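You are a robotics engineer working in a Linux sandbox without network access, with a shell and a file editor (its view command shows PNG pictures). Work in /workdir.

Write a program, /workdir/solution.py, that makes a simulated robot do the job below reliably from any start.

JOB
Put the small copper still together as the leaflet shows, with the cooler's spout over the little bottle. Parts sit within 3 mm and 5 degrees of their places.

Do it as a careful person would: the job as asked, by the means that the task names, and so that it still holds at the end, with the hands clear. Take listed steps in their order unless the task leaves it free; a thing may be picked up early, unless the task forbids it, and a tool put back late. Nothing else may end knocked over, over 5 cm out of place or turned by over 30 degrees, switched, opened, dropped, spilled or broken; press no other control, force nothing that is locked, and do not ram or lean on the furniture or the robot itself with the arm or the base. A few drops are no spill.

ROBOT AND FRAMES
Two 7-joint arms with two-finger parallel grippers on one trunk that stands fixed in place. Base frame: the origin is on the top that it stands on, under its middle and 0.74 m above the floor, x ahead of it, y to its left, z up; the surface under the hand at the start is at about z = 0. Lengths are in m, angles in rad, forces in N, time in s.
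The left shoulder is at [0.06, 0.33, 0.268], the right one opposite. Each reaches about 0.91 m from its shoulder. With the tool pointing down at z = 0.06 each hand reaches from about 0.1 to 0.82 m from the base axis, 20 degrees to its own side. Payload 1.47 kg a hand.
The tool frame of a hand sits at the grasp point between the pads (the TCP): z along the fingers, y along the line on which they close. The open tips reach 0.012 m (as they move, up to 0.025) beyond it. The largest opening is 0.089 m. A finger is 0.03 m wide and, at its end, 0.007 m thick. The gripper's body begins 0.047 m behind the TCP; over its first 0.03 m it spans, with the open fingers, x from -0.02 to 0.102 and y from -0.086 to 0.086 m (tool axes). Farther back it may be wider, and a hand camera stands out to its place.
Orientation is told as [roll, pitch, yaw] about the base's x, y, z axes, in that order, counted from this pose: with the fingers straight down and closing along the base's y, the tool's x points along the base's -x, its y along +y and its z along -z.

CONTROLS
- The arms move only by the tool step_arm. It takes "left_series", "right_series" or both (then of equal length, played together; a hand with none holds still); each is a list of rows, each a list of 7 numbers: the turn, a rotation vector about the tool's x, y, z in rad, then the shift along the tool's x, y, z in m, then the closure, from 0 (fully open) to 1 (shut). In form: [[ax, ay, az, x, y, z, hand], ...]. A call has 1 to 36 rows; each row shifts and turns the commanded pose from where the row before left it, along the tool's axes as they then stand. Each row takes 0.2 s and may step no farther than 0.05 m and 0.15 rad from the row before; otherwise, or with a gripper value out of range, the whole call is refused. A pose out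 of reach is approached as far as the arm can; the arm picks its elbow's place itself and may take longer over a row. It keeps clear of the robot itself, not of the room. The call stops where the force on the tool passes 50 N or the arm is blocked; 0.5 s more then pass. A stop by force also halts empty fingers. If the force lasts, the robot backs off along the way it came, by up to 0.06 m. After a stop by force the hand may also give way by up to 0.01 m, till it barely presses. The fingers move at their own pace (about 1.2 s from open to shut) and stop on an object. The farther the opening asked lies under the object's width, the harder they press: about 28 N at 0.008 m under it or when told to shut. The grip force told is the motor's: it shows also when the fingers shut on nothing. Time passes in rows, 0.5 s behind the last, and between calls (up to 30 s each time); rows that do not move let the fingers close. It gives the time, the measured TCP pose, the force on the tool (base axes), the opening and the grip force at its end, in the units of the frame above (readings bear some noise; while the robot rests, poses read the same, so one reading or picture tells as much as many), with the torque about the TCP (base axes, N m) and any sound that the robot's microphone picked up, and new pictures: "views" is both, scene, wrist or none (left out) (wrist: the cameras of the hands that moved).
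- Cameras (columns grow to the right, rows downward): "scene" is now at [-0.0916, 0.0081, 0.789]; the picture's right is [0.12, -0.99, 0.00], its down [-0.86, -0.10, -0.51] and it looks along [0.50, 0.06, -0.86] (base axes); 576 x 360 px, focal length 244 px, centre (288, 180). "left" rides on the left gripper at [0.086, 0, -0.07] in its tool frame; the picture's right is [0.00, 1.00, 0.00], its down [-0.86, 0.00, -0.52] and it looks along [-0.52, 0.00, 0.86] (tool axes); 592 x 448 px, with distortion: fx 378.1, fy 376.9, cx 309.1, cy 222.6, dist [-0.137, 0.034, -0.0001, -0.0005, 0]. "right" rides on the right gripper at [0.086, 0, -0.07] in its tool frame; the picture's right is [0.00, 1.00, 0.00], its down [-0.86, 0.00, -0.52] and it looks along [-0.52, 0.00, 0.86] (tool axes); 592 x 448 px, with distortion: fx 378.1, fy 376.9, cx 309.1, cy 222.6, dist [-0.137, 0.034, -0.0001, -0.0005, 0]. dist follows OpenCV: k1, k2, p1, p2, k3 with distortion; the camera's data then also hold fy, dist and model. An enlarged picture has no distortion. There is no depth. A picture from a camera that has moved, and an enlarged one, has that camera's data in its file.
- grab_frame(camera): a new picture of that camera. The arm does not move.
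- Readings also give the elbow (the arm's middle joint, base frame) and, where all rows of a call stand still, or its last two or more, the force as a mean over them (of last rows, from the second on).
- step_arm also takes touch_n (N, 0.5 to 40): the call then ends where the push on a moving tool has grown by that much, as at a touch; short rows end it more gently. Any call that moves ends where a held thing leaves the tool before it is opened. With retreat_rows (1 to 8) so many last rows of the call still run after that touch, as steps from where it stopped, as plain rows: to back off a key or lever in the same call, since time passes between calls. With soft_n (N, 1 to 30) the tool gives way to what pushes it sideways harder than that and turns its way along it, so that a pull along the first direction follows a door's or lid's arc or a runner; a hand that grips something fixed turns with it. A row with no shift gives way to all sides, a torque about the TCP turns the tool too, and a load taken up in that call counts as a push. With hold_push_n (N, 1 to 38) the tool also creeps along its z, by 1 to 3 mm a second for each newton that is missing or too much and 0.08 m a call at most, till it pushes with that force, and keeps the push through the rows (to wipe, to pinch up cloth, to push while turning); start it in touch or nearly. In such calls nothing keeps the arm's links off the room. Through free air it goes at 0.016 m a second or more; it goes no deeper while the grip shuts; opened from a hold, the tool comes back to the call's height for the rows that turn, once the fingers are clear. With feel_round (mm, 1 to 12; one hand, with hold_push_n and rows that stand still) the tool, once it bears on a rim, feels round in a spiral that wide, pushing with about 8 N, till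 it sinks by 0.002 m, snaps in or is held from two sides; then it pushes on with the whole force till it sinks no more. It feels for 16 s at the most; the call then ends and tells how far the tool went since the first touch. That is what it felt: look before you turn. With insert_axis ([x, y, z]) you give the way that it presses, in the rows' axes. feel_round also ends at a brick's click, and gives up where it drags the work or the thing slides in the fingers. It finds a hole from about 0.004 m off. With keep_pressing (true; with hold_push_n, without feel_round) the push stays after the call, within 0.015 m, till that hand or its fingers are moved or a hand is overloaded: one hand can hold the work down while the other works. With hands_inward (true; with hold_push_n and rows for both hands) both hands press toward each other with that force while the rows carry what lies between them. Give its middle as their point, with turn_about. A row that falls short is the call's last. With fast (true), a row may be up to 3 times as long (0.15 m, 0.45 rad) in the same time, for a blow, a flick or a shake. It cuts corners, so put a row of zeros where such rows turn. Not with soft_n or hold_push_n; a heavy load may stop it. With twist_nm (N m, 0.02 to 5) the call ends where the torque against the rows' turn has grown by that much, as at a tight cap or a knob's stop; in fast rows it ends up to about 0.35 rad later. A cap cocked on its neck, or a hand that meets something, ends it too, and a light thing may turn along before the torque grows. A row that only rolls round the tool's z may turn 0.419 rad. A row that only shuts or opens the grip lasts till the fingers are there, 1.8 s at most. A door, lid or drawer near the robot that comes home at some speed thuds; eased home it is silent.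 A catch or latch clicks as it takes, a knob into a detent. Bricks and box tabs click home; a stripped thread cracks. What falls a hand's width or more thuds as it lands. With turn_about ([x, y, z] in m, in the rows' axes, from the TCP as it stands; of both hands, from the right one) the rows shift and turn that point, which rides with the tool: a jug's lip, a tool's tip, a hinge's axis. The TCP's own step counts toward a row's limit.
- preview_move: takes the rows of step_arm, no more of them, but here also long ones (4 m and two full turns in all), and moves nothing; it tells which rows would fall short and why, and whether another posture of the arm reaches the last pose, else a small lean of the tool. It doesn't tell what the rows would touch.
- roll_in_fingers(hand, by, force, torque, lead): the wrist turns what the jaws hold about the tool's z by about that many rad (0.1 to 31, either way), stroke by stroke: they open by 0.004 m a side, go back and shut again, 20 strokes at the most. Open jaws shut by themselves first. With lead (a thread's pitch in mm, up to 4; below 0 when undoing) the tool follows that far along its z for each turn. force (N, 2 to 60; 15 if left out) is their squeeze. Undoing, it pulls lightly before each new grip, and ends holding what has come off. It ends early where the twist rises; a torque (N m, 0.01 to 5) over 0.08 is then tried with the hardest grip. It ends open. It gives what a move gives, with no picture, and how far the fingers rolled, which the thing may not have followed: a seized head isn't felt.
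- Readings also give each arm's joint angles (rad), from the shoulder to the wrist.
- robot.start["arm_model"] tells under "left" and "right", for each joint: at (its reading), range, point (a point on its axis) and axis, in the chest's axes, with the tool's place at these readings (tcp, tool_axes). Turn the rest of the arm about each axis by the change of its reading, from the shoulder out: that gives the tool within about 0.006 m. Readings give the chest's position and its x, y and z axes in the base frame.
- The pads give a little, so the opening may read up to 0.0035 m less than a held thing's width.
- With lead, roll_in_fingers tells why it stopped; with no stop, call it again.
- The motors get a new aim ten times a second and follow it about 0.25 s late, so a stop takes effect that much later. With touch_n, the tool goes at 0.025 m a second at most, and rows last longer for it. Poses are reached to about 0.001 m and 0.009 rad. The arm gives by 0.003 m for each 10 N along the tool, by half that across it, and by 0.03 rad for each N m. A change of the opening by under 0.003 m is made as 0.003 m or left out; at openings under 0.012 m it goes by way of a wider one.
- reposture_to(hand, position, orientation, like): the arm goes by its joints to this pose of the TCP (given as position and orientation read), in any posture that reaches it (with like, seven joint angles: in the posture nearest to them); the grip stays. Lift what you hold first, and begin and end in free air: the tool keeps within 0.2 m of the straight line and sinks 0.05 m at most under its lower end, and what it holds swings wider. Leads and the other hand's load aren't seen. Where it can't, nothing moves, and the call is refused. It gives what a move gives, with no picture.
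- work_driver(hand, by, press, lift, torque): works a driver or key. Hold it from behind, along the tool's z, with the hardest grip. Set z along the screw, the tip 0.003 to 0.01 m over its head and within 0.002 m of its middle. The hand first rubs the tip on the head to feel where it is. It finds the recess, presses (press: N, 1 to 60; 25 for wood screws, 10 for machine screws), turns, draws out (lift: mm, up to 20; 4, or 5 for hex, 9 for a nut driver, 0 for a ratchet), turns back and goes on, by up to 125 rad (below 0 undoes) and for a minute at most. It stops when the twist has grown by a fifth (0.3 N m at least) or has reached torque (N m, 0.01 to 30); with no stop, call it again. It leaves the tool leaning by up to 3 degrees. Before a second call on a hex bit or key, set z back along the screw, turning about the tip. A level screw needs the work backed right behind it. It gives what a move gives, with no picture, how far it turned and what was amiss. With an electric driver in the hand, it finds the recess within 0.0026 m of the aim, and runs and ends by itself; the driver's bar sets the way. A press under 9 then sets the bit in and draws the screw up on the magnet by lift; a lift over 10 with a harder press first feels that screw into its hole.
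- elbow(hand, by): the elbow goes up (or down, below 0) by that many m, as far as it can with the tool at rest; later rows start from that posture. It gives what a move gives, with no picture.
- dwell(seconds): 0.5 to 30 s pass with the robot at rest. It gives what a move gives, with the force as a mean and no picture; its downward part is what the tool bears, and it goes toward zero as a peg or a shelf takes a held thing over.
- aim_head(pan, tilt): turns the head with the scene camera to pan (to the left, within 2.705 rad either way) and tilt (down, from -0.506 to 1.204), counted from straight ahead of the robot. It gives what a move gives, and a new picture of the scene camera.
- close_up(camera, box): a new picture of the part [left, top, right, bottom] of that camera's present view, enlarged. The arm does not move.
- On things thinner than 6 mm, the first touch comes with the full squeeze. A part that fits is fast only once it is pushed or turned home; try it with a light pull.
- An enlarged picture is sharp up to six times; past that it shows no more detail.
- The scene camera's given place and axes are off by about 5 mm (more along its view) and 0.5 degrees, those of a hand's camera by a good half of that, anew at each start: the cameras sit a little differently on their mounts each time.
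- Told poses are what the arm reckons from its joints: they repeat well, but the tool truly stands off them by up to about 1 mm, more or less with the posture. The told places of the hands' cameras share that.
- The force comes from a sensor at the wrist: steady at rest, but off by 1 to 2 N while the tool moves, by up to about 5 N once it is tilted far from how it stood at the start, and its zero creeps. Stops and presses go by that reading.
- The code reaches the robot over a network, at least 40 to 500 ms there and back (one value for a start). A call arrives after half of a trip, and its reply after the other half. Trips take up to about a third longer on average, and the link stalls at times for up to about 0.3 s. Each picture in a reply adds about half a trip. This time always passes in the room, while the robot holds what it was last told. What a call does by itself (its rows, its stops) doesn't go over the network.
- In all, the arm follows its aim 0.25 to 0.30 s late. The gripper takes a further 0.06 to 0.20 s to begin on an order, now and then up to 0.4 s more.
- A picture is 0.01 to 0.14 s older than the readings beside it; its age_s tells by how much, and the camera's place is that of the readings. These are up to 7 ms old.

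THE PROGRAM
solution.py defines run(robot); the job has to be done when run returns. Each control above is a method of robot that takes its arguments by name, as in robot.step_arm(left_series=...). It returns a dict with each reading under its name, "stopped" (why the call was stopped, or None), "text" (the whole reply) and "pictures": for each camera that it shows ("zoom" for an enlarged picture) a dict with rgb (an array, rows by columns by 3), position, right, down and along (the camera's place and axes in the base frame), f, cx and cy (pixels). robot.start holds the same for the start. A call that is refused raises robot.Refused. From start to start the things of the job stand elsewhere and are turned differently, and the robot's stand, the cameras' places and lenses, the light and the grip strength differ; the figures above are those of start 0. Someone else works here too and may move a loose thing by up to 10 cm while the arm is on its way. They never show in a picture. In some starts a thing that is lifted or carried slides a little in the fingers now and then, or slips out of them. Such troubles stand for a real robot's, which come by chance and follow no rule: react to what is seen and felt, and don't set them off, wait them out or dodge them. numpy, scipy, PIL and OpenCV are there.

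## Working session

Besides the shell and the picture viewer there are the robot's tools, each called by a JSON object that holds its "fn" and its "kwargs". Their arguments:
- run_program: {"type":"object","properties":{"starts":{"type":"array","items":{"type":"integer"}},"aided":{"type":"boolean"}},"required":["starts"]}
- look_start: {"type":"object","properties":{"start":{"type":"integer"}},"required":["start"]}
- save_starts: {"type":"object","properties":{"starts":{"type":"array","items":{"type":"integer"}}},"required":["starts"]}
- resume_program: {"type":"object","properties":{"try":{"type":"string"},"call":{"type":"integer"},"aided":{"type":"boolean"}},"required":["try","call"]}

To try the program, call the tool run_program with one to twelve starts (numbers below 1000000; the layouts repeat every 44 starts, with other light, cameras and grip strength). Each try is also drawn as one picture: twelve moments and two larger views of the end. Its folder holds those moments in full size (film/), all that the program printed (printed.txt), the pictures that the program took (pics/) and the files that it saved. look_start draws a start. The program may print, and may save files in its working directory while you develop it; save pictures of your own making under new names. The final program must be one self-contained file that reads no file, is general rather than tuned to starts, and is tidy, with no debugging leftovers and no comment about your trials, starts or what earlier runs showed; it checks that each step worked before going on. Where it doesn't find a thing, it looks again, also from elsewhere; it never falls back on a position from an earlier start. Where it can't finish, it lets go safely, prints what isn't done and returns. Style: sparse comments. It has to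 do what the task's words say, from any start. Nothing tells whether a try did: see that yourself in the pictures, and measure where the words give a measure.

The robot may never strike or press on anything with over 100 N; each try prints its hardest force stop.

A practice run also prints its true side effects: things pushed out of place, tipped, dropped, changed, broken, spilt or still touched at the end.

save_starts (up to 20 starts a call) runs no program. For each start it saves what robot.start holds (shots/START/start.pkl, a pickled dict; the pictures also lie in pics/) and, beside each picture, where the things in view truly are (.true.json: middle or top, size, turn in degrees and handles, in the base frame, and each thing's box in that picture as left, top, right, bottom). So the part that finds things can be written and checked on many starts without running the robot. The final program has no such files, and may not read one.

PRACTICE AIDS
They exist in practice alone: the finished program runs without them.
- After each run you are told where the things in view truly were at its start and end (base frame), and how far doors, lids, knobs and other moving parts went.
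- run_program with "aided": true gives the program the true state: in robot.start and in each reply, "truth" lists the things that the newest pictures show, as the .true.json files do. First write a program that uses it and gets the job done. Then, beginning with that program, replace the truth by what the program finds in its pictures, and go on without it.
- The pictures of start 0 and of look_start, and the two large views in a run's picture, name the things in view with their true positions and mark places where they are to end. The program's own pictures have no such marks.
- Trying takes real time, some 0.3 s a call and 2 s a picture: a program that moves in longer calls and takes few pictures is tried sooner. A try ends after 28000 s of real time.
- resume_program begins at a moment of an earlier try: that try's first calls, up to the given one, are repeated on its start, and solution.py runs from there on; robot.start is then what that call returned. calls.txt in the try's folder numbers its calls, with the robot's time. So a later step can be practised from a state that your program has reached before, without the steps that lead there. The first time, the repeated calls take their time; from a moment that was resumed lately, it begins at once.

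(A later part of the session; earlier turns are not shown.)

```bash
cd /workdir; for s in 1 2 25 34; do echo "== $s"; cat runs/013_start$s/printed.txt | tail -3; tail -2 runs/013_start$s/log.txt | cut -c1-150; done; dmesg 2>/dev/null | tail -3; free -m; cat /sys/fs/cgroup/memory.events /sys/fs/cgroup/memory.max 2>/dev/null
```

```text
== 1
 181  22     go r 18  (280 -550 400) lean 0 to -180 cam 94 off [-0.9  0.1  0.8] mm [-0.1  0.2  0.1] deg F [-0.2  0.1 -0.3] w88.7 
 185  22 calibrate True 9 (354.8 -35.1 -0.0) tilt 0.0 to 0 left [-0.8 -0.9  1.7] mm [-0.1 -0.2  0.3] deg right [-0.8  1.4 -1.7] mm [-0.1 -0.1  0.1] de
== 2
 185  22     go r 20  (280 -550 400) lean 0 to -180 cam 94 off [-0.4 -0.2 -0.4] mm [-0.1 -0.2  0.2] deg F [ 0.1 -0.2 -0.4] w88.7 
 189  22 calibrate True 9 (305.1 14.7 -0.0) tilt 0.0 to 0 left [-2.4  2.4  1.4] mm [-0.2 -0.1  0. ] deg right [ 1.2 -0.4 -0.9] mm [-0.1 -0.2 -0.3] deg
== 25
 179  22     go r 21  (280 -550 400) lean 0 to -180 cam 94 off [-0.6 -0.2 -0.2] mm [-0.1 -0.   0.1] deg F [ 0.  -0.3 -0.2] w88.8 
 182  22 calibrate True 9 (355.2 63.6 -0.0) tilt 0.0 to 0 left [-1.5  2.5  7. ] mm [-0.2 -0.1  0.1] deg right [-2.3  1.2 -6.2] mm [0.  0.2 0.1] deg sc
== 34
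   9   2     go l 17  (280 550 400) lean 0 to -180 cam -94 off [-0.9  0.   0.2] mm [ 0.   0.  -0.1] deg F [-0.1 -0.2  0. ] w88.7 
  15   3     go r 17  (280 -550 400) lean 0 to -180 cam 94 off [ 0.4 -0.2  0.7] mm [0.1 0.  0.1] deg F [-0.1 -0.5 -0.1] w88.7 
               total        used        free      shared  buff/cache   available
Mem:            3984         376        3395          13         433        3608
Swap:              0           0           0
```

```bash
cd /workdir && ls && wc -l src/*.py && cat dev/build.sh && cat dev/lg.sh
```

```text
dev
pics
runs
shots
solution.py
src
start0
tab.py
  306 src/a_geometry.py
  125 src/b_models.py
  224 src/c_edges.py
  170 src/d_search.py
   73 src/e_arm.py
  103 src/f_rig.py
  198 src/g_world.py
  235 src/h_plan.py
  193 src/i_job.py
 1627 total
#!/bin/bash
# build.sh: dev/sol.py only; build.sh trace: also solution.py with instrumentation; build.sh final: plain solution.py
cd /workdir; cat src/*.py > dev/sol.py
[ "$1" = trace ] && cat dev/sol.py dev/tracing.py > solution.py
[ "$1" = final ] && cp dev/sol.py solution.py
true
#!/bin/bash
# lg.sh 012:35 [from-regex] [n] : condensed log
d=runs/${1/:/_start}; grep -vE "^ *[0-9]+ +[0-9]+     (go|grip)|TOUCH" $d/log.txt | sed -n "/${2:-.}/,\$p" | head -${3:-40} | sed -E 's/ +/ /g; s/\[ /[/g; s/ \]/]/g; s/ mm//g; s/ deg//g' | cut -c1-170
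```

```bash
cd /workdir && cat src/a_geometry.py src/b_models.py
```

```text
"""Puts the small copper still together in the order of its leaflet."""
from copy import copy
from dataclasses import dataclass
from functools import cached_property, lru_cache
from itertools import islice, product

import cv2
import numpy as np
from scipy.ndimage import gaussian_filter, maximum_filter
from scipy.spatial.distance import cdist
from scipy.spatial.transform import Rotation

MM = 0.001
UP = np.array([0.0, 0.0, 1.0])
DOWNWARD = np.diag([-1.0, 1.0, -1.0])


# ---------------------------------------------------------------- frames

def unit(v):
    v = np.asarray(v, float)
    return v / np.maximum(np.linalg.norm(v, axis=-1, keepdims=True), 1e-12)


def rot(vector):
    return Rotation.from_rotvec(vector).as_matrix()


def rotvec(matrix):
    return Rotation.from_matrix(matrix).as_rotvec()


def frame(position=(0, 0, 0), axes=np.eye(3)):
    position, axes = np.asarray(position, float), np.asarray(axes, float)
    out = np.zeros(np.broadcast_shapes(position.shape[:-1], axes.shape[:-2]) + (4, 4))
    out[..., :3, :3], out[..., :3, 3], out[..., 3, 3] = axes, position, 1
    return out


def apply(pose, points):
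    return np.asarray(points) @ np.swapaxes(pose[..., :3, :3], -1, -2) + (
        pose[:3, 3] if pose.ndim == 2 else pose[..., None, :3, 3])


def inverse(pose):
    back = np.swapaxes(pose[..., :3, :3], -1, -2)
    return frame(-(back @ pose[..., :3, 3:])[..., 0], back)


def shifted(pose, by):
    return frame(pose[..., :3, 3] + by, pose[..., :3, :3])


def spin(angle):
    return frame(axes=rot(np.multiply.outer(angle, UP)))


def swing(a, b):
    """The smallest rotation that takes direction a to direction b."""
    axis = np.cross(a, b)
    sine = np.linalg.norm(axis, axis=-1, keepdims=True)
    axis = np.where(sine < 1e-9, [1.0, 0, 0], unit(axis))
    return rot(axis * np.arctan2(sine, np.sum(a * b, axis=-1, keepdims=True)))


def angle_between(a, b):
    return np.arccos(np.clip(np.sum(unit(a) * unit(b), axis=-1), -1, 1))


def apart(a, b):
    """Distance and angle between two poses."""
    return np.linalg.norm(a[:3, 3] - b[:3, 3]), np.linalg.norm(rotvec(a[:3, :3].T @ b[:3, :3]))


def wrap(angle):
    return (angle + np.pi) % (2 * np.pi) - np.pi


def heading(v):
    return np.arctan2(v[..., 1], v[..., 0])


def around(angle):
    return np.stack([np.cos(angle), np.sin(angle), np.zeros_like(angle)], -1)


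def to_polyline(points, corners):
    """Distance of points to each piece of a polyline."""
    start, along = corners[:-1], np.diff(corners, axis=0)
    offset = points[..., None, :] - start
    share = np.clip(np.sum(offset * along, -1) / np.sum(along ** 2, -1), 0, 1)
    return np.linalg.norm(offset - share[..., None] * along, axis=-1)


def lattice(*axes):
    return np.stack(np.meshgrid(*axes, indexing="ij"), -1)


def ramp(x, low, high):
    return np.clip((x - low) / (high - low), 0, 1)


def spaced(a, b, pitch):
    count = max(1, int(round(np.linalg.norm(b - a) / pitch)))
    return a + np.outer((np.arange(count) + 0.5) / count, b - a)


# ---------------------------------------------------------------- solids
# Each gives its signed distance, balls (x, y, z, radius) that stand for it in collision checks, and its edges as
# seen from an eye: points, tangents and outward normals.

class Lathe:
    """Solid of revolution. The outline (r, z in mm) runs counterclockwise; paint has a letter for each piece."""
    CELL = 0.4 * MM

    def __init__(self, outline, paint, at=(0, 0, 0)):
        self.outline = np.array(outline, float) * MM
        self.paint, self.at = paint, np.array(at, float) * MM
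        along = unit(np.diff(self.outline, axis=0))
        self.normals = np.stack([along[:, 1], -along[:, 0]], -1)
        self.low = np.array([0, self.outline[:, 1].min() - 8 * MM])
        self.high = self.outline.max(0) + 8 * MM
        self.field = None
        reach = np.array([self.outline[:, 0].max()] * 2)
        self.bounds = self.at + [[*-reach, self.outline[:, 1].min()], [*reach, self.outline[:, 1].max()]]

    def _cells(self, points):
        if self.field is None:
            grid = lattice(*[np.arange(a, b + 2 * self.CELL, self.CELL) for a, b in zip(self.low, self.high)])
            gaps = to_polyline(grid, self.outline)
            corners = np.round((self.outline - self.low)[:, ::-1] / self.CELL * 16).astype(np.int32)
            inside = cv2.fillPoly(np.zeros(grid.shape[:2], np.uint8), [corners], 1, shift=4)
            self.field = np.where(inside, -1, 1) * gaps.min(-1)
            self.letters = np.array(list(self.paint))[gaps.argmin(-1)]
        p = points - self.at
        r, z = np.hypot(p[..., 0], p[..., 1]), p[..., 2]
        rc, zc = np.minimum(r, self.high[0]), np.clip(z, self.low[1], self.high[1])
        cells = (rc / self.CELL + 0.5).astype(int), ((zc - self.low[1]) / self.CELL + 0.5).astype(int)
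        return cells, np.hypot(r - rc, z - zc)

    def distance(self, points):
        cells, beyond = self._cells(points)
        return self.field[cells] + beyond

    def colour(self, points):
        cells, _ = self._cells(points)
        return self.letters[cells]

    def balls(self):
        rings = np.concatenate([self.outline] + [spaced(a, b, 12 * MM) for a, b in zip(self.outline, self.outline[1:])
                                                 if np.linalg.norm(b - a) > 14 * MM])
        points = [r * around(np.linspace(0, 2 * np.pi, int(r * 600) + 1, endpoint=False)) + z * UP for r, z in rings]
        return np.pad(np.concatenate(points) + self.at, ((0, 0), (0, 1)))

    def edges(self, eye, pitch):
        eye = eye - self.at
        span, bearing = max(np.hypot(*eye[:2]), 1e-6), heading(eye)
        ends, normals = self.outline, self.normals
        found = []
        for a, b, (nr, nz) in zip(ends[:-1], ends[1:], normals):
            cosine = (nr * a[0] - nz * (eye[2] - a[1])) / (nr * span) if nr > 1e-3 else 2
            if abs(cosine) < 1 and np.linalg.norm(b - a) > 2.5 * MM:
                rz = spaced(a, b, pitch)
                for side in (-1, 1):
                    out = around(bearing + side * np.arccos(cosine))
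                    found.append((rz @ [out, UP], np.tile(unit(b - a) @ [out, UP], (len(rz), 1)),
                                  np.tile(nr * out + nz * UP, (len(rz), 1))))
        closed = ends[0, 0] > 0
        for i in range(0 if closed else 1, len(ends) - 1):
            (r, z), before, after = ends[i], normals[i - 1], normals[i]
            out = around(np.linspace(0, 2 * np.pi, max(8, int(2 * np.pi * r / pitch)), endpoint=False))
            points = r * out + z * UP
            faces = [np.sum((n[0] * out + n[1] * UP) * (eye - points), -1) > 0 for n in (before, after)]
            crease = before @ after < 0.6 or self.paint[i - 1] != self.paint[i]
            keep = (faces[0] != faces[1]) | (faces[0] & crease)
            mean = unit(before + after)
            found.append((points[keep], np.cross(UP, out[keep]), mean[0] * out[keep] + mean[1] * UP))
        points, tangents, outward = map(np.concatenate, zip(*found))
        return points + self.at, tangents, outward


class Tube:
    def __init__(self, centre_line, radius, paint):
        self.line, self.radius, self.paint = np.array(centre_line, float) * MM, radius * MM, paint
        self.bounds = np.array([self.line.min(0) - self.radius, self.line.max(0) + self.radius])

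    def distance(self, points):
        gap = to_polyline(points, self.line).min(-1) - self.radius
        for end, inner in (self.line[:2], self.line[:-3:-1]):
            past = (points - end) @ unit(end - inner)
            near = np.linalg.norm(points - end, axis=-1) < 2 * self.radius
            gap = np.where(near, np.maximum(gap, past), gap)
        return gap

    def colour(self, points):
        return np.full(points.shape[:-1], self.paint)

    def samples(self, pitch):
        runs = [spaced(a, b, pitch) for a, b in zip(self.line[:-1], self.line[1:])]
        along = np.repeat(unit(np.diff(self.line, axis=0)), [len(r) for r in runs], axis=0)
        return np.concatenate(runs), along

    def balls(self):
        return np.pad(self.samples(self.radius)[0], ((0, 0), (0, 1)), constant_values=self.radius)

    def edges(self, eye, pitch):
        centres, along = self.samples(pitch)
        side = unit(np.cross(along, eye - centres))
        found = [(centres + s * self.radius * side, along, s * side) for s in (-1, 1)]
        for end, inner in (self.line[:2], self.line[:-3:-1]):
            axis = unit(end - inner)
            count = max(8, int(4 * np.pi * self.radius / pitch))
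            out = around(np.linspace(0, 2 * np.pi, count, endpoint=False)) @ swing(UP, axis).T
            out = out[(out @ (eye - end) > 0) | (axis @ (eye - end) > 0)]
            found.append((end + self.radius * out, np.cross(axis, out), unit(out + axis)))
        return tuple(map(np.concatenate, zip(*found)))


class Block:
    """Box between two corners (mm), with round wells (x, y, radius, floor height) sunk from its top."""

    def __init__(self, low, high, paint="w", wells=()):
        self.bounds, self.paint = np.array([low, high], float) * MM, paint
        self.wells = np.array(wells, float).reshape(-1, 4) * MM

    def distance(self, points):
        q = np.abs(points - self.bounds.mean(0)) - np.diff(self.bounds, axis=0)[0] / 2
        gap = np.linalg.norm(np.maximum(q, 0), axis=-1) + np.minimum(q.max(-1), 0)
        for x, y, radius, floor in self.wells:
            within = radius - np.hypot(points[..., 0] - x, points[..., 1] - y)
            gap = np.maximum(gap, np.minimum(within, points[..., 2] - floor))
        return gap

    def colour(self, points):
        return np.full(points.shape[:-1], self.paint)

    def balls(self):
        radius = min(np.ptp(self.bounds, axis=0).min() / 2, 12 * MM)
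        pitch = max(1.5 * radius, 8 * MM)
        grid = lattice(*[np.linspace(a, b, int(np.ceil((b - a - 1e-6) / pitch)) + 1)
                         for a, b in zip(self.bounds[0] + radius, self.bounds[1] - radius)])
        return np.pad(grid.reshape(-1, 3), ((0, 0), (0, 1)), constant_values=radius)

    def edges(self, eye, pitch):
        (x0, y0, _), (x1, y1, top) = self.bounds
        ring = np.array([[x0, y0, top], [x1, y0, top], [x1, y1, top], [x0, y1, top], [x0, y0, top]])
        found = []
        for a, b in zip(ring[:-1], ring[1:]):
            points, along = spaced(a, b, 2 * pitch), unit(b - a)
            found.append((points, np.tile(along, (len(points), 1)),
                          np.tile(unit(np.cross(along, UP) + UP), (len(points), 1))))
        for x, y, radius, _ in self.wells:
            rim = min([top] + [w[3] for w in self.wells if w[2] > radius and np.hypot(w[0] - x, w[1] - y) < radius])
            out = around(np.linspace(0, 2 * np.pi, int(2 * np.pi * radius / pitch), endpoint=False))
            found.append(([x, y, rim] + radius * out, np.cross(UP, out), unit(UP - out)))
        return tuple(map(np.concatenate, zip(*found)))


class Balls:
    def __init__(self, balls):
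        self.centres, self.radii = balls[:, :3], balls[:, 3]
        self.bounds = np.array([(self.centres - balls[:, 3:]).min(0), (self.centres + balls[:, 3:]).max(0)])

    def distance(self, points):
        gaps = cdist(points.reshape(-1, 3), self.centres) - self.radii
        return gaps.min(-1).reshape(points.shape[:-1])

    def balls(self):
        return np.column_stack([self.centres, self.radii])


class Shape:
    def __init__(self, *solids):
        self.solids = solids
        corners = np.concatenate([s.bounds for s in solids])
        self.bounds = np.array([corners.min(0), corners.max(0)])
        self.middle = self.bounds.mean(0)
        self.radius = np.linalg.norm(self.bounds[1] - self.middle)

    def distance(self, points):
        return np.min([s.distance(points) for s in self.solids], axis=0)

    def colour(self, points):
        nearest = np.argmin([s.distance(points) for s in self.solids], axis=0)
        return np.choose(nearest, [s.colour(points) for s in self.solids])

    @cached_property
    def balls(self):
        return np.concatenate([s.balls() for s in self.solids])

    def edges(self, eye, pitch):
        return tuple(map(np.concatenate, zip(*[s.edges(eye, pitch) for s in self.solids])))

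    def blocks(self, points, eye):
        """Which of the points this shape hides from the eye."""
        hidden = np.zeros(len(points), bool)
        rays = eye - points
        rays[np.abs(rays) < 1e-9] = 1e-9
        for solid in self.solids:
            cuts = (solid.bounds[:, None] - points) / rays
            enter, leave = np.maximum(cuts.min(0).max(-1), 0), np.minimum(cuts.max(0).min(-1), 1)
            cross = np.flatnonzero((enter < leave) & ~hidden)
            if len(cross):
                steps = np.linspace(enter[cross], leave[cross], 40 if isinstance(solid, Lathe) else 20)
                hidden[cross] = solid.distance(points[cross] + steps[..., None] * rays[cross]).min(0) < -0.1 * MM
        return hidden


# ---------------------------------------------------------------- the kit (mm)
# Paints: c copper, b brass, k black, u blue, v lavender, w wood or anything else.

BOARD_TOP, PLATE_TOP = 12, 34
FIRE_WELL, BOTTLE_WELL, CUP = (4.6, 59.9), (-36.3, -70.1), (21.9, -70.1)

# The stand's frame lies on the table under its middle, with x along its short side, from the bottle to the cup.
STAND = Shape(
    Block((-61.8, -114.8, BOARD_TOP), (61.8, 114.8, PLATE_TOP),
          wells=[(*FIRE_WELL, 29.5, 24), (*FIRE_WELL, 18.1, 18), (*BOTTLE_WELL, 14.8, 24)]),
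    Lathe([(0, 34), (20, 34), (20, 39), (11.5, 47), (15, 80), (11.5, 104), (18, 112), (18, 119), (31.9, 119),
           (31.9, 131.8), (29.8, 131.8), (28.5, 122), (0, 122)], "wwwwwwwbbbbb", (*CUP, 0)))
BOARD = Shape(Block((-115, -360, 0), (135, 360, BOARD_TOP)))
TABLE = np.array([[-400, -560], [262, 560]]) * MM
FURNITURE = Shape(Block((-800, -1000, -100), (900, 1000, 0)), Block((266, 10, 0), (900, 600, 140)),
                  Block((480, -1000, 0), (900, 1000, 500)))
HOLDER = Shape(Block((69, -331, BOARD_TOP), (102, -171, 42.5)),
               Lathe([(0, 42), (10, 42), (10, 64), (0, 64)], "www", (85, -184, 0)))

# The leaflet stands like a tent. Its frame lies in the middle of its front foot.
LEAFLET_FACE, LEAFLET_BACK = Shape(Block((0, -212, 0), (40, 212, 283))), Shape(Block((96, -212, 0), (195, 212, 267)))
LEAFLET_LEAN = frame(axes=rot([0, 0.35, 0]))

# The robot's own fixed parts, in the base frame.
TRUNK = Shape(Lathe([(0, 0), (52, 0), (52, 100), (0, 100)], "www"), Block((-40, -30, 60), (62, 30, 140)),
              *[Lathe([(0, 0), (65, 0), (65, 12), (50, 20), (52, 150), (66, 200), (66, 300), (0, 320)], "w" * 7,
                      (60, y, 0)) for y in (-330, 330)])
MAST = Shape(Block((-130, -35, 100), (15, 35, 850)))


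def bend(centre, radius, start, end, plane):
    angles = np.radians(np.linspace(start, end, 6))
    return list(np.array(centre) + radius * np.stack([np.cos(angles), np.sin(angles)], -1) @ np.array(plane))


class Part:
    """hue is the paint that gives it away; grips are the round stretches (radius, from z, to z) to hold it by."""

    def __init__(self, name, hue, grips, *solids):
        self.name, self.hue, self.grips = name, hue, np.array(grips, float) * MM
        self.shape, self.body = Shape(*solids), Shape(solids[0])
        self.round = len(solids) == 1
        self.paints = sorted(set("".join(s.paint for s in solids)) - {"w"})


XZ = [(1, 0, 0), (0, 0, 1)]
BURNER = Part("burner", "b", [(5, 28.5, 35.8), (17.5, 2, 22)], Lathe(
    [(0, 0), (15.7, 0), (17.5, 2), (17.5, 21.8), (9, 28), (5, 28), (5, 35.8), (2.4, 35.8), (1.9, 43.4), (0, 43.4)],
    "bbbbbbbww"))
DRUM = Part("drum", "k", [(28.8, 2, 55)], Lathe(
    [(25.9, 0), (27.3, 0), (28.8, 2), (28.8, 55.2), (25.9, 55.2), (25.9, 0)], "kkkkk"))
BOILER = Part("boiler", "c", [(26.5, 62, 83.5)], Lathe(
    [(0, 0), (23.3, 0), (24.8, 2), (24.8, 6.5), (32.5, 6.5), (41, 16.5), (44.3, 28.5), (46.2, 29.5), (46.2, 32.5),
     (44.5, 33.5), (43.2, 44.5), (35, 56), (26.5, 61.5), (26.5, 83.6), (24.6, 83.6), (23.5, 81), (23.5, 61.5),
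     (0, 61.5)], "ccccccbbbcccccccc"))
COLUMN = Part("column", "cv", [(26.5, 11, 52)], Lathe(
    [(0, 0), (21, 0), (22.5, 2), (22.5, 11), (26.5, 11), (26.5, 36), (26.5, 52), (24.6, 52), (23.5, 49),
     (23.5, 38), (0, 38)], "bbbbbccccv"))
HEAD = Part("head", "c", [(9, 58.5, 74), (28.9, 20, 32)], Lathe(
    [(0, 0), (21, 0), (22.5, 2), (22.5, 11), (26.4, 11), (28.9, 20.5), (28.9, 32), (22.8, 45.5), (9, 58.2), (9, 74),
     (6.8, 74), (5.5, 71), (5.5, 58), (0, 58)], "ccccccccbbbbc"))
BOTTLE = Part("bottle", "u", [(14, 2, 39.5), (8, 50, 60)], Lathe(
    [(0, 0), (12.3, 0), (14, 2), (14, 39.5), (8, 50), (8, 60), (6, 60), (6, 48), (0, 48)], "uuuuuuuu"))
COOLER = Part("cooler", "c", [(27, 2, 80), (9, 81.5, 96)], Lathe(
    [(0, 0), (25.2, 0), (26.9, 2), (26.9, 35.5), (27.9, 37.5), (26.9, 39.5), (26.9, 68.7), (27.9, 70.7), (26.9, 72.7),
     (26.9, 80.7), (9, 80.7), (9, 96), (6.8, 96), (5.5, 93), (5.5, 80), (0, 80)], "cccbbcbbccbbbbc"),
    Tube([(26, 0, 25.3), *bend((48, 0, 13.4), 10, 87, 0, XZ), (58, 0, 3)], 2.5, "b"))
# The pipe's z runs along its handle toward the short leg, and its legs point along x.
PIPE = Part("pipe", "c", [(9, -22, 22)], Lathe([(0, -22.2), (9, -22.2), (9, 22.2), (0, 22.2)], "www"),
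            Tube([(88, 0, -65.7), *bend((24.5, 0, -41.2), 24.5, 270, 180, XZ),
                  *bend((24.5, 0, 41.2), 24.5, 180, 90, XZ), (51, 0, 65.7)], 4.2, "c"))
PARTS = (BURNER, DRUM, BOILER, COLUMN, HEAD, BOTTLE, COOLER, PIPE)

SOCKET_DEPTH = 0.016


def pipe_between(short_end, long_end):
    """The pipe's pose with its legs at two points, the short one's height deciding."""
    along = unit((short_end - long_end) * [1, 1, 0])
    return frame((short_end + long_end) / 2 * [1, 1, 0] + (short_end[2] + 0.051) * UP,
                 np.column_stack([-UP, np.cross(along, -UP), along]))


def on_stand(spot, height):
    return frame(np.array([*spot, height]) * MM)


SEATS = {BURNER: on_stand(FIRE_WELL, 18), DRUM: on_stand(FIRE_WELL, 24), BOILER: on_stand(FIRE_WELL, 70),
         COLUMN: on_stand(FIRE_WELL, 142), HEAD: on_stand(FIRE_WELL, 182.3), BOTTLE: on_stand(BOTTLE_WELL, 24),
         COOLER: on_stand(CUP, 122) @ spin(np.pi)}
SEATS[PIPE] = pipe_between(SEATS[HEAD][:3, 3] + (0.074 - SOCKET_DEPTH) * UP, SEATS[COOLER][:3, 3])
PIPE_IN_HOLDER = pipe_between(np.array([85, -184.3, 49.5]) * MM, np.array([85, -315.7, 12]) * MM)
BENEATH = {DRUM: BURNER, BOILER: DRUM, COLUMN: BOILER, HEAD: COLUMN}


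def fingertip(width):
    """How far the tips reach beyond the TCP at an opening."""
    return np.sqrt(0.055 ** 2 - (0.0355 - (0.089 - width) / 2) ** 2) - 0.030


@lru_cache(200)
def gripper(width, margin=0):
    half, tip = width / 2 / MM, fingertip(width) / MM
    corners = [((-22, -52, -80), (22, 52, -47)), ((-40, -54, -160), (40, 54, -80))]
    for side in (-1, 1):
        for x, inner, outer, back, front in ((16, 0, 7, 45, 0), (10, 6, 13.5, 47, 8), (16, -2, 21, 74, 44),
                                             (13, 11, 46, 99, 56)):
            y = sorted((side * (half + inner), side * (half + outer)))
            corners.append(((-x, y[0], tip - back), (x, y[1], tip - front)))
    return Shape(*[Block(np.subtract(low, margin), np.add(high, margin)) for low, high in corners])


CAMERA = Shape(Block((66, -26, -104), (112, 26, -50)), Block((35, -16, -135), (95, 16, -85)))
FULL_OPENING, GAPE = 0.089, 0.02


@lru_cache(200)
def hand_balls(width):
    """The hand with its fingers on a thing of that width, and opened to take it."""
    opened = gripper(min(width + GAPE, FULL_OPENING))
    balls = np.concatenate([gripper(width).balls, Shape(*opened.solids[2:]).balls, CAMERA.balls])
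    balls[:, 3] += 4 * MM * (balls[:, 2] < -0.04)
    return balls
```

```bash
cd /workdir && cat src/c_edges.py src/d_search.py
```

```text
# ---------------------------------------------------------------- pictures and edge fitting

GAMMA = 2.2


class View:
    """An undistorted picture, with the camera's pose and the things known to stand in front of it."""

    def __init__(self, camera, picture, mount, masks=()):
        self.camera, self.picture, self.mount, self.masks = camera, picture, mount, list(masks)
        self.rgb = np.asarray(picture["rgb"], np.float32)
        self.told = frame(picture["position"], Rotation.from_matrix(
            np.array([picture["right"], picture["down"], picture["along"]]).T).as_matrix())
        self.f, self.centre = picture["f"], np.array([picture["cx"], picture["cy"]]) - 0.5
        self.size = np.array(self.rgb.shape[1::-1])
        self.cache = {}

    @property
    def pose(self):
        return self.told @ self.mount[self.camera]

    @property
    def eye(self):
        return self.pose[:3, 3]

    def remounted(self, mount):
        view = copy(self)
        view.mount = mount
        return view

    def masked(self, *things):
        return View(self.camera, self.picture, self.mount, self.masks + list(things))

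    def pixels(self, local):
        return self.centre + self.f * local[..., :2] / np.maximum(local[..., 2:], 1e-3)

    def project(self, points):
        return self.pixels(apply(inverse(self.pose), points))

    def contains(self, pixels, margin=0):
        return np.all((pixels >= margin) & (pixels <= self.size - 1 - margin), -1)

    def on_plane(self, pixels, height):
        rays = np.concatenate([(pixels - self.centre) / self.f, np.ones_like(pixels[..., :1])], -1) @ self.pose[:3, :3].T
        return self.eye + rays * (height - self.eye[2]) / np.minimum(rays[..., 2:], -1e-3)

    def smooth(self, sigma):
        if sigma not in self.cache:
            self.cache[sigma] = cv2.GaussianBlur(self.rgb, (0, 0), sigma)
        return self.cache[sigma]

    def linear(self, sigma):
        """The smoothed picture in linear light, where bright things don't look larger than they are."""
        if ("linear", sigma) not in self.cache:
            self.cache["linear", sigma] = cv2.GaussianBlur(((self.rgb + 10) / 255) ** GAMMA, (0, 0), sigma)
        return self.cache["linear", sigma]

    @cached_property
    def clear(self):
        """1 where the picture shows the table or things on it, 0 where a mask covers them."""
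        mask = np.ones(self.rgb.shape[:2], np.uint8)
        for shape, pose in self.masks:
            for solid in shape.solids:
                balls = Shape(solid).balls
                local = apply(inverse(self.pose) @ pose, balls[:, :3])
                front = local[:, 2] > balls[:, 3] + 0.01
                pixels, radii = self.pixels(local[front]), 2 + 1.2 * self.f * balls[front, 3] / local[front, 2]
                for pixel, radius in zip(pixels, radii):
                    cv2.circle(mask, pixel.astype(int), int(radius), 0, -1)
                if front.any() and not isinstance(solid, Balls):
                    cv2.fillConvexPoly(mask, cv2.convexHull(pixels.astype(np.int32)), 0)
        return mask

    @cached_property
    def paints(self):
        """How much each pixel looks like each paint, judged against the wood around it."""
        spots = self.on_plane(lattice(np.arange(0, self.size[0], 4), np.arange(0, self.size[1], 4)), 0)
        table = np.all(np.abs(spots[..., :2] - (0.3, 0.05)) < (0.3, 0.55), -1).T & (self.clear[::4, ::4] > 0)
        wood = np.median(self.rgb[::4, ::4][table | (table.mean() < 0.05)], axis=0)
        red, light, blue = np.moveaxis(np.log((self.smooth(0.7) + 8) / (wood + 8)), -1, 0)
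        red, blue = red - light, blue - light
        warm = red + 0.25 * light
        copper = ramp(warm, 0.1, 0.25)
        lavender = ramp(blue, 0.35, 0.65) * ramp(red, -0.3, -0.1) * ramp(-light, 0, 0.5)
        return dict(c=copper, v=lavender, u=ramp(blue - red, 0.95, 1.15),
                    b=ramp(0.3 * light - blue, 0.1, 0.3) * ramp(-warm, -0.35, -0.2),
                    k=ramp(-light, 0.6, 1.1) * (1 - copper), p=ramp(blue - red, 0.35, 0.55) * ramp(light, -0.1, 0.2))

    @cached_property
    def slopes(self):
        """Edge strength of each pixel, for edges that run in each of eight directions."""
        image = self.smooth(0.9)
        dx, dy = (cv2.Sobel(image, -1, *order, ksize=1) for order in ((1, 0), (0, 1)))
        across = np.array([np.linalg.norm(dy * np.cos(a) - dx * np.sin(a), axis=-1)
                           for a in np.arange(8, dtype=np.float32) * np.pi / 8])
        strength = np.maximum(across - 1.5 * np.roll(across, 4, 0), 0) / (4 + 0.06 * np.linalg.norm(image, axis=-1))
        return strength ** 2 / (strength ** 2 + 1)

    def hidden(self, points, others=()):
        out = np.zeros(len(points), bool)
        for shape, pose in self.masks + list(others):
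            back = inverse(pose)
            out |= shape.blocks(apply(back, points), apply(back, self.eye))
        return out


def nudge(x):
    return frame(x[:3], rot(x[3:6]))


def visible_edges(view, shape, pose, others, count):
    """Points on a shape's edges that a view shows, with their tangents, in the shape's frame."""
    eye = apply(inverse(pose), view.eye)
    points, tangents, outward = shape.edges(eye, min(shape.radius, 0.15) * 12 / count)
    keep = view.contains(view.project(apply(pose, points)), 4)
    points, tangents, lifted = points[keep], tangents[keep], (points + 0.7 * MM * outward)[keep]
    keep = ~shape.blocks(lifted, eye)
    keep[keep] = ~view.hidden(apply(pose, lifted[keep]), others)
    return points[keep], tangents[keep]


def edge_profiles(view, pixels, normals, step, half):
    """How strongly the colour changes across each edge point, at 2 * half + 1 offsets along its normal."""
    offsets = np.arange(-half - 1, half + 2) * step
    image = view.linear(0.7 if step < 1.5 else 1.2 if step < 3 else 2.0)
    line = pixels[:, None] + offsets[:, None] * normals[:, None]
    strips = []
    for side in (-1.5, 0, 1.5):
        at = (line + side * step * normals[:, None, ::-1] * [1, -1]).astype(np.float32)
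        strips.append(cv2.remap(image, at[..., 0], at[..., 1], cv2.INTER_LINEAR, borderMode=cv2.BORDER_REPLICATE))
    mean = np.mean(strips, axis=0)
    across = np.linalg.norm(mean[:, 2:] - mean[:, :-2], axis=-1)
    lengthwise = np.linalg.norm(strips[2] - strips[0], axis=-1)[:, 1:-1]
    level = cv2.blur(np.linalg.norm(mean[:, 1:-1], axis=-1), (2 * int(6 / step) + 1, 1))
    return np.maximum(across - 0.5 * lengthwise, 0) / (level * (0.11 + 0.028 * level ** (-1 / GAMMA)))


def align(sights, spread, reaches, prior=None, start=None, count=300):
    """Adjusts parameters until modelled edges lie on edges in the pictures.

    sights(x) lists (view, shape, pose, other things in the way) for parameters x. spread is how far each may be off,
    reaches how far (m) each round searches, and prior pulls them to zero. Returns x and the share of edges found
    in each sight.
    """
    spread = np.asarray(spread, float)
    x = np.zeros(len(spread)) if start is None else np.array(start, float)
    pull = 1 / np.asarray(10 * spread if prior is None else prior, float)
    random = np.random.default_rng(0)
    half, support = 12, np.zeros(len(sights(x)))
    for reach in reaches:
        trials = [sights(x + 0.02 * d) for d in np.diag(spread)]
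        jacobians, profiles, steps, owners = [], [], [], []
        for i, (view, shape, pose, others) in enumerate(sights(x)):
            points, tangents = visible_edges(view, shape, pose, others, count)
            if len(points) < 5:
                continue
            world = apply(pose, points)
            pixels = view.project(world)
            normals = unit(view.project(apply(pose, points + 1e-4 * tangents)) - pixels)[:, ::-1] * [1, -1]
            step = max(0.5, reach * view.f / np.linalg.norm(world - view.eye, axis=-1).mean() / half)
            moved = [trial[i][0].project(apply(trial[i][2], points)) - pixels for trial in trials]
            jacobians.append(np.sum(np.array(moved) * normals, -1).T / (0.02 * spread) / step)
            profiles.append(edge_profiles(view, pixels, normals, step, half))
            steps.append(np.full(len(points), step))
            owners.append(np.full(len(points), i))
        if sum(map(len, steps)) < 20:
            return x, 0 * support
        jacobian, profile, step, owner = map(np.concatenate, (jacobians, profiles, steps, owners))
        padded = np.pad(profile, ((0, 0), (1, 1)), constant_values=np.inf)
        before, after = padded[:, :-2], padded[:, 2:]
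        peak = (profile > before) & (profile >= after)
        strength = np.where(peak, profile ** 2 / (profile ** 2 + 1), 0)
        with np.errstate(invalid="ignore", divide="ignore"):
            place = np.arange(-half, half + 1) + np.where(peak, (after - before) / (4 * profile - 2 * before - 2 * after), 0)
        change = np.zeros(len(x))
        if reach > 1.5 * MM:
            change = consensus(strength, jacobian, spread * reach / reaches[0], x, pull, random)
        for width in (2.0, 1.5, 1.0, 1.0, 1.0):
            error = place - (jacobian @ change)[:, None]
            weight = strength * np.exp(-0.5 * (error / width) ** 2)
            weight /= weight.sum(1, keepdims=True) + 0.15
            trust = weight.sum(1) * 0.1 / width ** 2
            normal = jacobian.T @ (trust[:, None] * jacobian) + np.diag(pull ** 2)
            change += np.linalg.solve(normal, jacobian.T @ (np.sum(weight * error, 1) * 0.1 / width ** 2)
                                      - pull ** 2 * (x + change))
        x += change
        error = (place - (jacobian @ change)[:, None]) * step[:, None]
        found = np.max(strength * np.exp(-0.5 * (error / 1.2) ** 2), 1)
        support = np.bincount(owner, found, len(support)) / (np.bincount(owner, None, len(support)) + 5)
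    return x, support


def consensus(strength, jacobian, spread, x, pull, random):
    """The change of parameters that most edge points agree on, by narrowing random search."""
    half = strength.shape[1] // 2
    chosen = random.permutation(len(strength))[:500]
    strength, jacobian = strength[chosen].astype(np.float32), jacobian[chosen]
    mean, scatter = np.zeros(len(x)), np.diag(spread ** 2)
    for width in (2.0, 1.6, 1.3, 1.0, 1.0):
        table = np.pad(cv2.GaussianBlur(strength, (9, 1), width), ((0, 0), (1, 1)))
        changes = random.multivariate_normal(mean, scatter, 600, method="cholesky")
        changes[0] = mean
        cells = np.clip(np.rint(changes @ jacobian.T).astype(int) + half + 1, 0, 2 * half + 2)
        score = table[np.arange(len(table)), cells].mean(1) * width - 0.002 * np.sum(((x + changes) * pull) ** 2, 1)
        best = changes[np.argsort(-score)[:25]]
        mean, scatter = best[:6].mean(0), 0.8 * np.atleast_2d(np.cov(best.T)) + 0.1 * scatter
    return mean


def fit_pose(shape, pose, views, spread, reaches, others=(), prior=None, pivot=None):
    """Refines a pose from views. spread (3 shifts, 3 turns) is in the axes of pivot, the shape's middle by default."""
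    pivot = frame(apply(pose, shape.middle)) if pivot is None else pivot
    spread = np.asarray(spread, float)
    free = np.diag(spread)[spread > 0] > 0
    within = inverse(pivot) @ pose

    def placed(x):
        return pivot @ nudge(x @ free) @ within

    x, support = align(lambda x: [(view, shape, placed(x), others) for view in views], free @ spread, reaches,
                       None if prior is None else free @ np.asarray(prior, float))
    return placed(x), support


# ---------------------------------------------------------------- searching for parts

PAINTS = "cbkuvw"
RIM, INSIDE, OUTSIDE = 60, 40, 24
STEP = np.radians(10)


@lru_cache(None)
def template(shape, polar, azimuth):
    """What a shape looks like from one side: edge points with tangents, painted points and points just beside it."""
    toward = np.sin(polar * STEP) * around(azimuth * STEP) + np.cos(polar * STEP) * UP
    eye = shape.middle + 0.4 * toward
    points, tangents, outward = shape.edges(eye, shape.radius / 12)
    keep = ~shape.blocks(points + 0.7 * MM * outward, eye)
    span = np.linspace(-1.2, 1.2, 30) * shape.radius
    rays = unit(shape.middle + lattice(span, span, [0]).reshape(-1, 3) @ swing(UP, toward).T - eye)
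    depth, nearest = np.full(len(rays), 0.4 - shape.radius), np.full(len(rays), np.inf)
    passing = np.zeros_like(rays)
    for _ in range(30):
        spots = eye + depth[:, None] * rays
        gap = shape.distance(spots)
        passing[gap < nearest], nearest = spots[gap < nearest], np.minimum(gap, nearest)
        depth += np.clip(gap, 0, 0.02)
    inside = passing[nearest < 0.5 * MM]
    inside = inside[shape.colour(inside) != "w"]
    outside = passing[(nearest > 2.5 * MM) & (nearest < 8 * MM)]

    def some(rows, count):
        return rows[np.random.default_rng(0).permutation(max(count, len(rows)))[:count] % len(rows)]

    inside = some(inside, INSIDE)
    return (np.concatenate([some(points[keep], RIM), inside, some(outside, OUTSIDE)]).astype(np.float32),
            some(tangents[keep], RIM).astype(np.float32), np.array([PAINTS.index(c) for c in shape.colour(inside)]))


def layers(view, blur):
    """Edge and paint maps of a view in one stack, with edges widened by blur pixels and an empty border."""
    if ("layers", blur) not in view.cache:
        kernel = cv2.getStructuringElement(cv2.MORPH_ELLIPSE, (2 * (blur // 2) + 1,) * 2)
        slopes = [cv2.GaussianBlur(cv2.dilate(slope, kernel), (0, 0), 0.5 * blur) for slope in view.slopes]
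        stack = np.array(slopes + [view.paints[c] for c in PAINTS[:-1]] + [np.ones_like(view.clear)]) * view.clear
        view.cache["layers", blur] = np.pad(255 * stack, ((0, 0), (1, 1), (1, 1))).astype(np.uint8)
    return view.cache["layers", blur]


def likeness(part, shape, poses, views, blur, others=()):
    """How well each pose of a shape explains the edges and colours in the views, and how much of it they show."""
    total, shown = np.zeros(len(poses)), np.zeros(len(poses))
    for view in views:
        local = inverse(view.pose) @ poses
        near = np.flatnonzero(view.contains(view.pixels(apply(local, shape.middle[None])[:, 0]), -20))
        if not len(near):
            continue
        local = local[near]
        toward = unit(inverse(local)[:, :3, 3] - shape.middle)
        polar, azimuth = np.rint(angle_between(toward, UP) / STEP), np.rint(heading(toward) / STEP)
        if len(shape.solids) == 1:
            local, azimuth = local @ spin(heading(toward)), 0 * azimuth
        keys, index = np.unique(polar + 1j * azimuth, return_inverse=True)
        points, tangents, paints = (np.array(rows)[index] for rows in
                                    zip(*[template(shape, key.real, key.imag) for key in keys]))
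        local = local.astype(np.float32)
        points, tangents = apply(local, points), tangents @ np.swapaxes(local[:, :3, :3], 1, 2)
        flat = points[..., :2] / np.maximum(points[..., 2:], 0.01)
        direction = np.rint(heading(tangents[..., :2] - flat[:, :RIM] * tangents[..., 2:]) * 8 / np.pi).astype(int) % 8
        column, row = (np.clip(flat[..., i] * view.f + (view.centre[i] + 1.5), 0, view.size[i] + 1).astype(int)
                       for i in (0, 1))
        stack = layers(view, blur).reshape(14, -1)
        cells = row * (view.size[0] + 2) + column
        if others:
            cells[view.hidden(apply(view.pose, points.reshape(-1, 3)), others).reshape(cells.shape)] = 0
        rim, inside, outside = np.split(cells, [RIM, RIM + INSIDE], axis=1)
        spill = np.max([stack[8 + PAINTS.index(c)][outside] for c in part.paints], axis=0)
        total[near] += (stack[direction, rim].mean(1) + 0.5 * stack[8 + paints, inside].mean(1)
                        - 0.4 * spill.mean(1)) / 255
        shown[near] += stack[-1][cells].mean(1) / 255
    return total / (shown + 0.25), shown


def spout_likeness(pose, views):
    spout, values = COOLER.shape.solids[1], []
    for view in views:
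        eye = apply(inverse(pose), view.eye)
        points, tangents, _ = spout.edges(eye, 3 * MM)
        pixels = view.project(apply(pose, points))
        keep = view.contains(pixels) & ~COOLER.body.blocks(points, eye)
        direction = np.rint(heading(view.project(apply(pose, points + MM * tangents)) - pixels) * 8 / np.pi)
        column, row = (pixels[keep] + 1.5).astype(int).T
        stack = layers(view, 2)
        values.append([stack[direction[keep].astype(int) % 8, row, column].sum(), stack[-1, row, column].sum()])
    found, shown = np.sum(values, axis=0)
    return found / (shown + 255 * 10)


def hints(part, views, count, region):
    """Places on the table where the views show a part's colours."""
    spots = lattice(*[np.arange(a, b, 0.005) for a, b in region.T], [0.02, 0.04, 0.06])
    total, shown = np.zeros(spots.shape[:3]), np.zeros(spots.shape[:3])
    for view in views:
        stack = layers(view, 4)
        paint = stack[[8 + PAINTS.index(c) for c in part.hue]].max(0)
        column, row = np.moveaxis(np.clip(view.project(spots) + 1.5, 0, view.size + 1).astype(int), -1, 0)
        total += paint[row, column] / 255
        shown += stack[-1][row, column] / 255
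    size = part.body.radius / 0.005
    share = total / (shown + 0.5)
    heat = (gaussian_filter(share, (0.4 * size,) * 2 + (0,)) - 0.7 * gaussian_filter(share, (size,) * 2 + (0,))).max(-1)
    peaks = np.flatnonzero((heat == maximum_filter(heat, 7)) & (heat > 0.03))
    return spots[:, :, 0].reshape(-1, 3)[peaks[np.argsort(-heat.flat[peaks])[:count]]]


def anneal(rate, poses, shift, turn, settle, random):
    """Climbs from a crowd of poses to the best few that differ. rate(poses, blur) scores them."""
    poses = settle(poses)
    scores, starts = rate(poses, 4), []
    while len(starts) < 4 and scores.max() > -1:
        starts.append(poses[scores.argmax()])
        scores[angle_between(poses[:, :3, 2], starts[-1][:3, 2]) < 0.6] = -1
    best = np.repeat(np.array(starts)[:, None], 4, axis=1)
    for scale, blur in ((1, 4), (0.7, 4), (0.5, 2), (0.35, 2), (0.25, 1), (0.15, 1)):
        crowd = np.tile(best, (1, 20, 1, 1))
        noise = random.normal(size=(2, crowd.size // 16, 3)) * scale * (np.arange(crowd.size // 16) % 80 >= 4)[:, None]
        flat = crowd.reshape(-1, 4, 4)
        flat = settle(frame(flat[:, :3, 3] + noise[0] * shift, rot(noise[1] * turn) @ flat[:, :3, :3]))
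        scores = rate(flat, blur).reshape(len(best), -1)
        order = np.argsort(-scores, axis=1)[:, :4]
        best = np.take_along_axis(flat.reshape(crowd.shape), order[..., None, None], axis=1)
    order = np.argsort(-scores.max(1))
    return best[order, 0], scores.max(1)[order]


def rested(shape, poses, ground):
    """The poses lowered or raised until the shape rests on the ground, a function of position."""
    points = apply(poses, shape.balls[:, :3])
    return shifted(poses, np.outer(np.max(ground(points) - points[..., 2] + shape.balls[:, 3], axis=1), UP))


def search_near(part, spot, views, ground, random):
    """The best poses of a part that rests near a spot, with their scores."""
    shape = part.shape if part is PIPE else part.body
    count = 2400
    if part is PIPE:
        axes = rot(np.outer(random.uniform(0, 7, count), UP)) @ rot([0, np.pi / 2, 0]) @ rot(
            np.outer(random.choice([-1.5, 1.5], count), UP))
    else:
        lean = random.choice([0, 0, 0.4, 0.4, 1.57, 1.57, 1.57, 2, 2, 3], count) + random.normal(0, 0.08, count)
        axes = rot(lean[:, None] * around(random.uniform(0, 7, count)))
    centred = frame(-shape.middle)
    scatter = random.normal(size=(count, 3)) * (0.6 if part is PIPE else 0.17) * shape.radius

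    def rate(poses, blur):
        return likeness(part, shape, poses @ centred, views, blur)[0]

    def settle(poses):
        return rested(shape, poses @ centred, ground) @ inverse(centred)

    poses, scores = anneal(rate, frame(spot + scatter, axes), 3 * MM, 0.15, settle, random)
    return poses @ centred, scores


def search_about(part, pose, views, random):
    """The best poses of a part near one that it had, on whatever it may rest, with their scores."""
    centred = frame(-part.shape.middle)
    noise = random.normal(size=(2, 1500, 3)) * random.uniform(0, 1, (1500, 1))
    crowd = frame(apply(pose, part.shape.middle) + 0.012 * noise[0], rot(0.3 * noise[1]) @ pose[:3, :3])
    poses, scores = anneal(lambda poses, blur: likeness(part, part.shape, poses @ centred, views, blur)[0],
                           crowd, 3 * MM, 0.1, lambda poses: poses, random)
    return poses @ centred, scores
```

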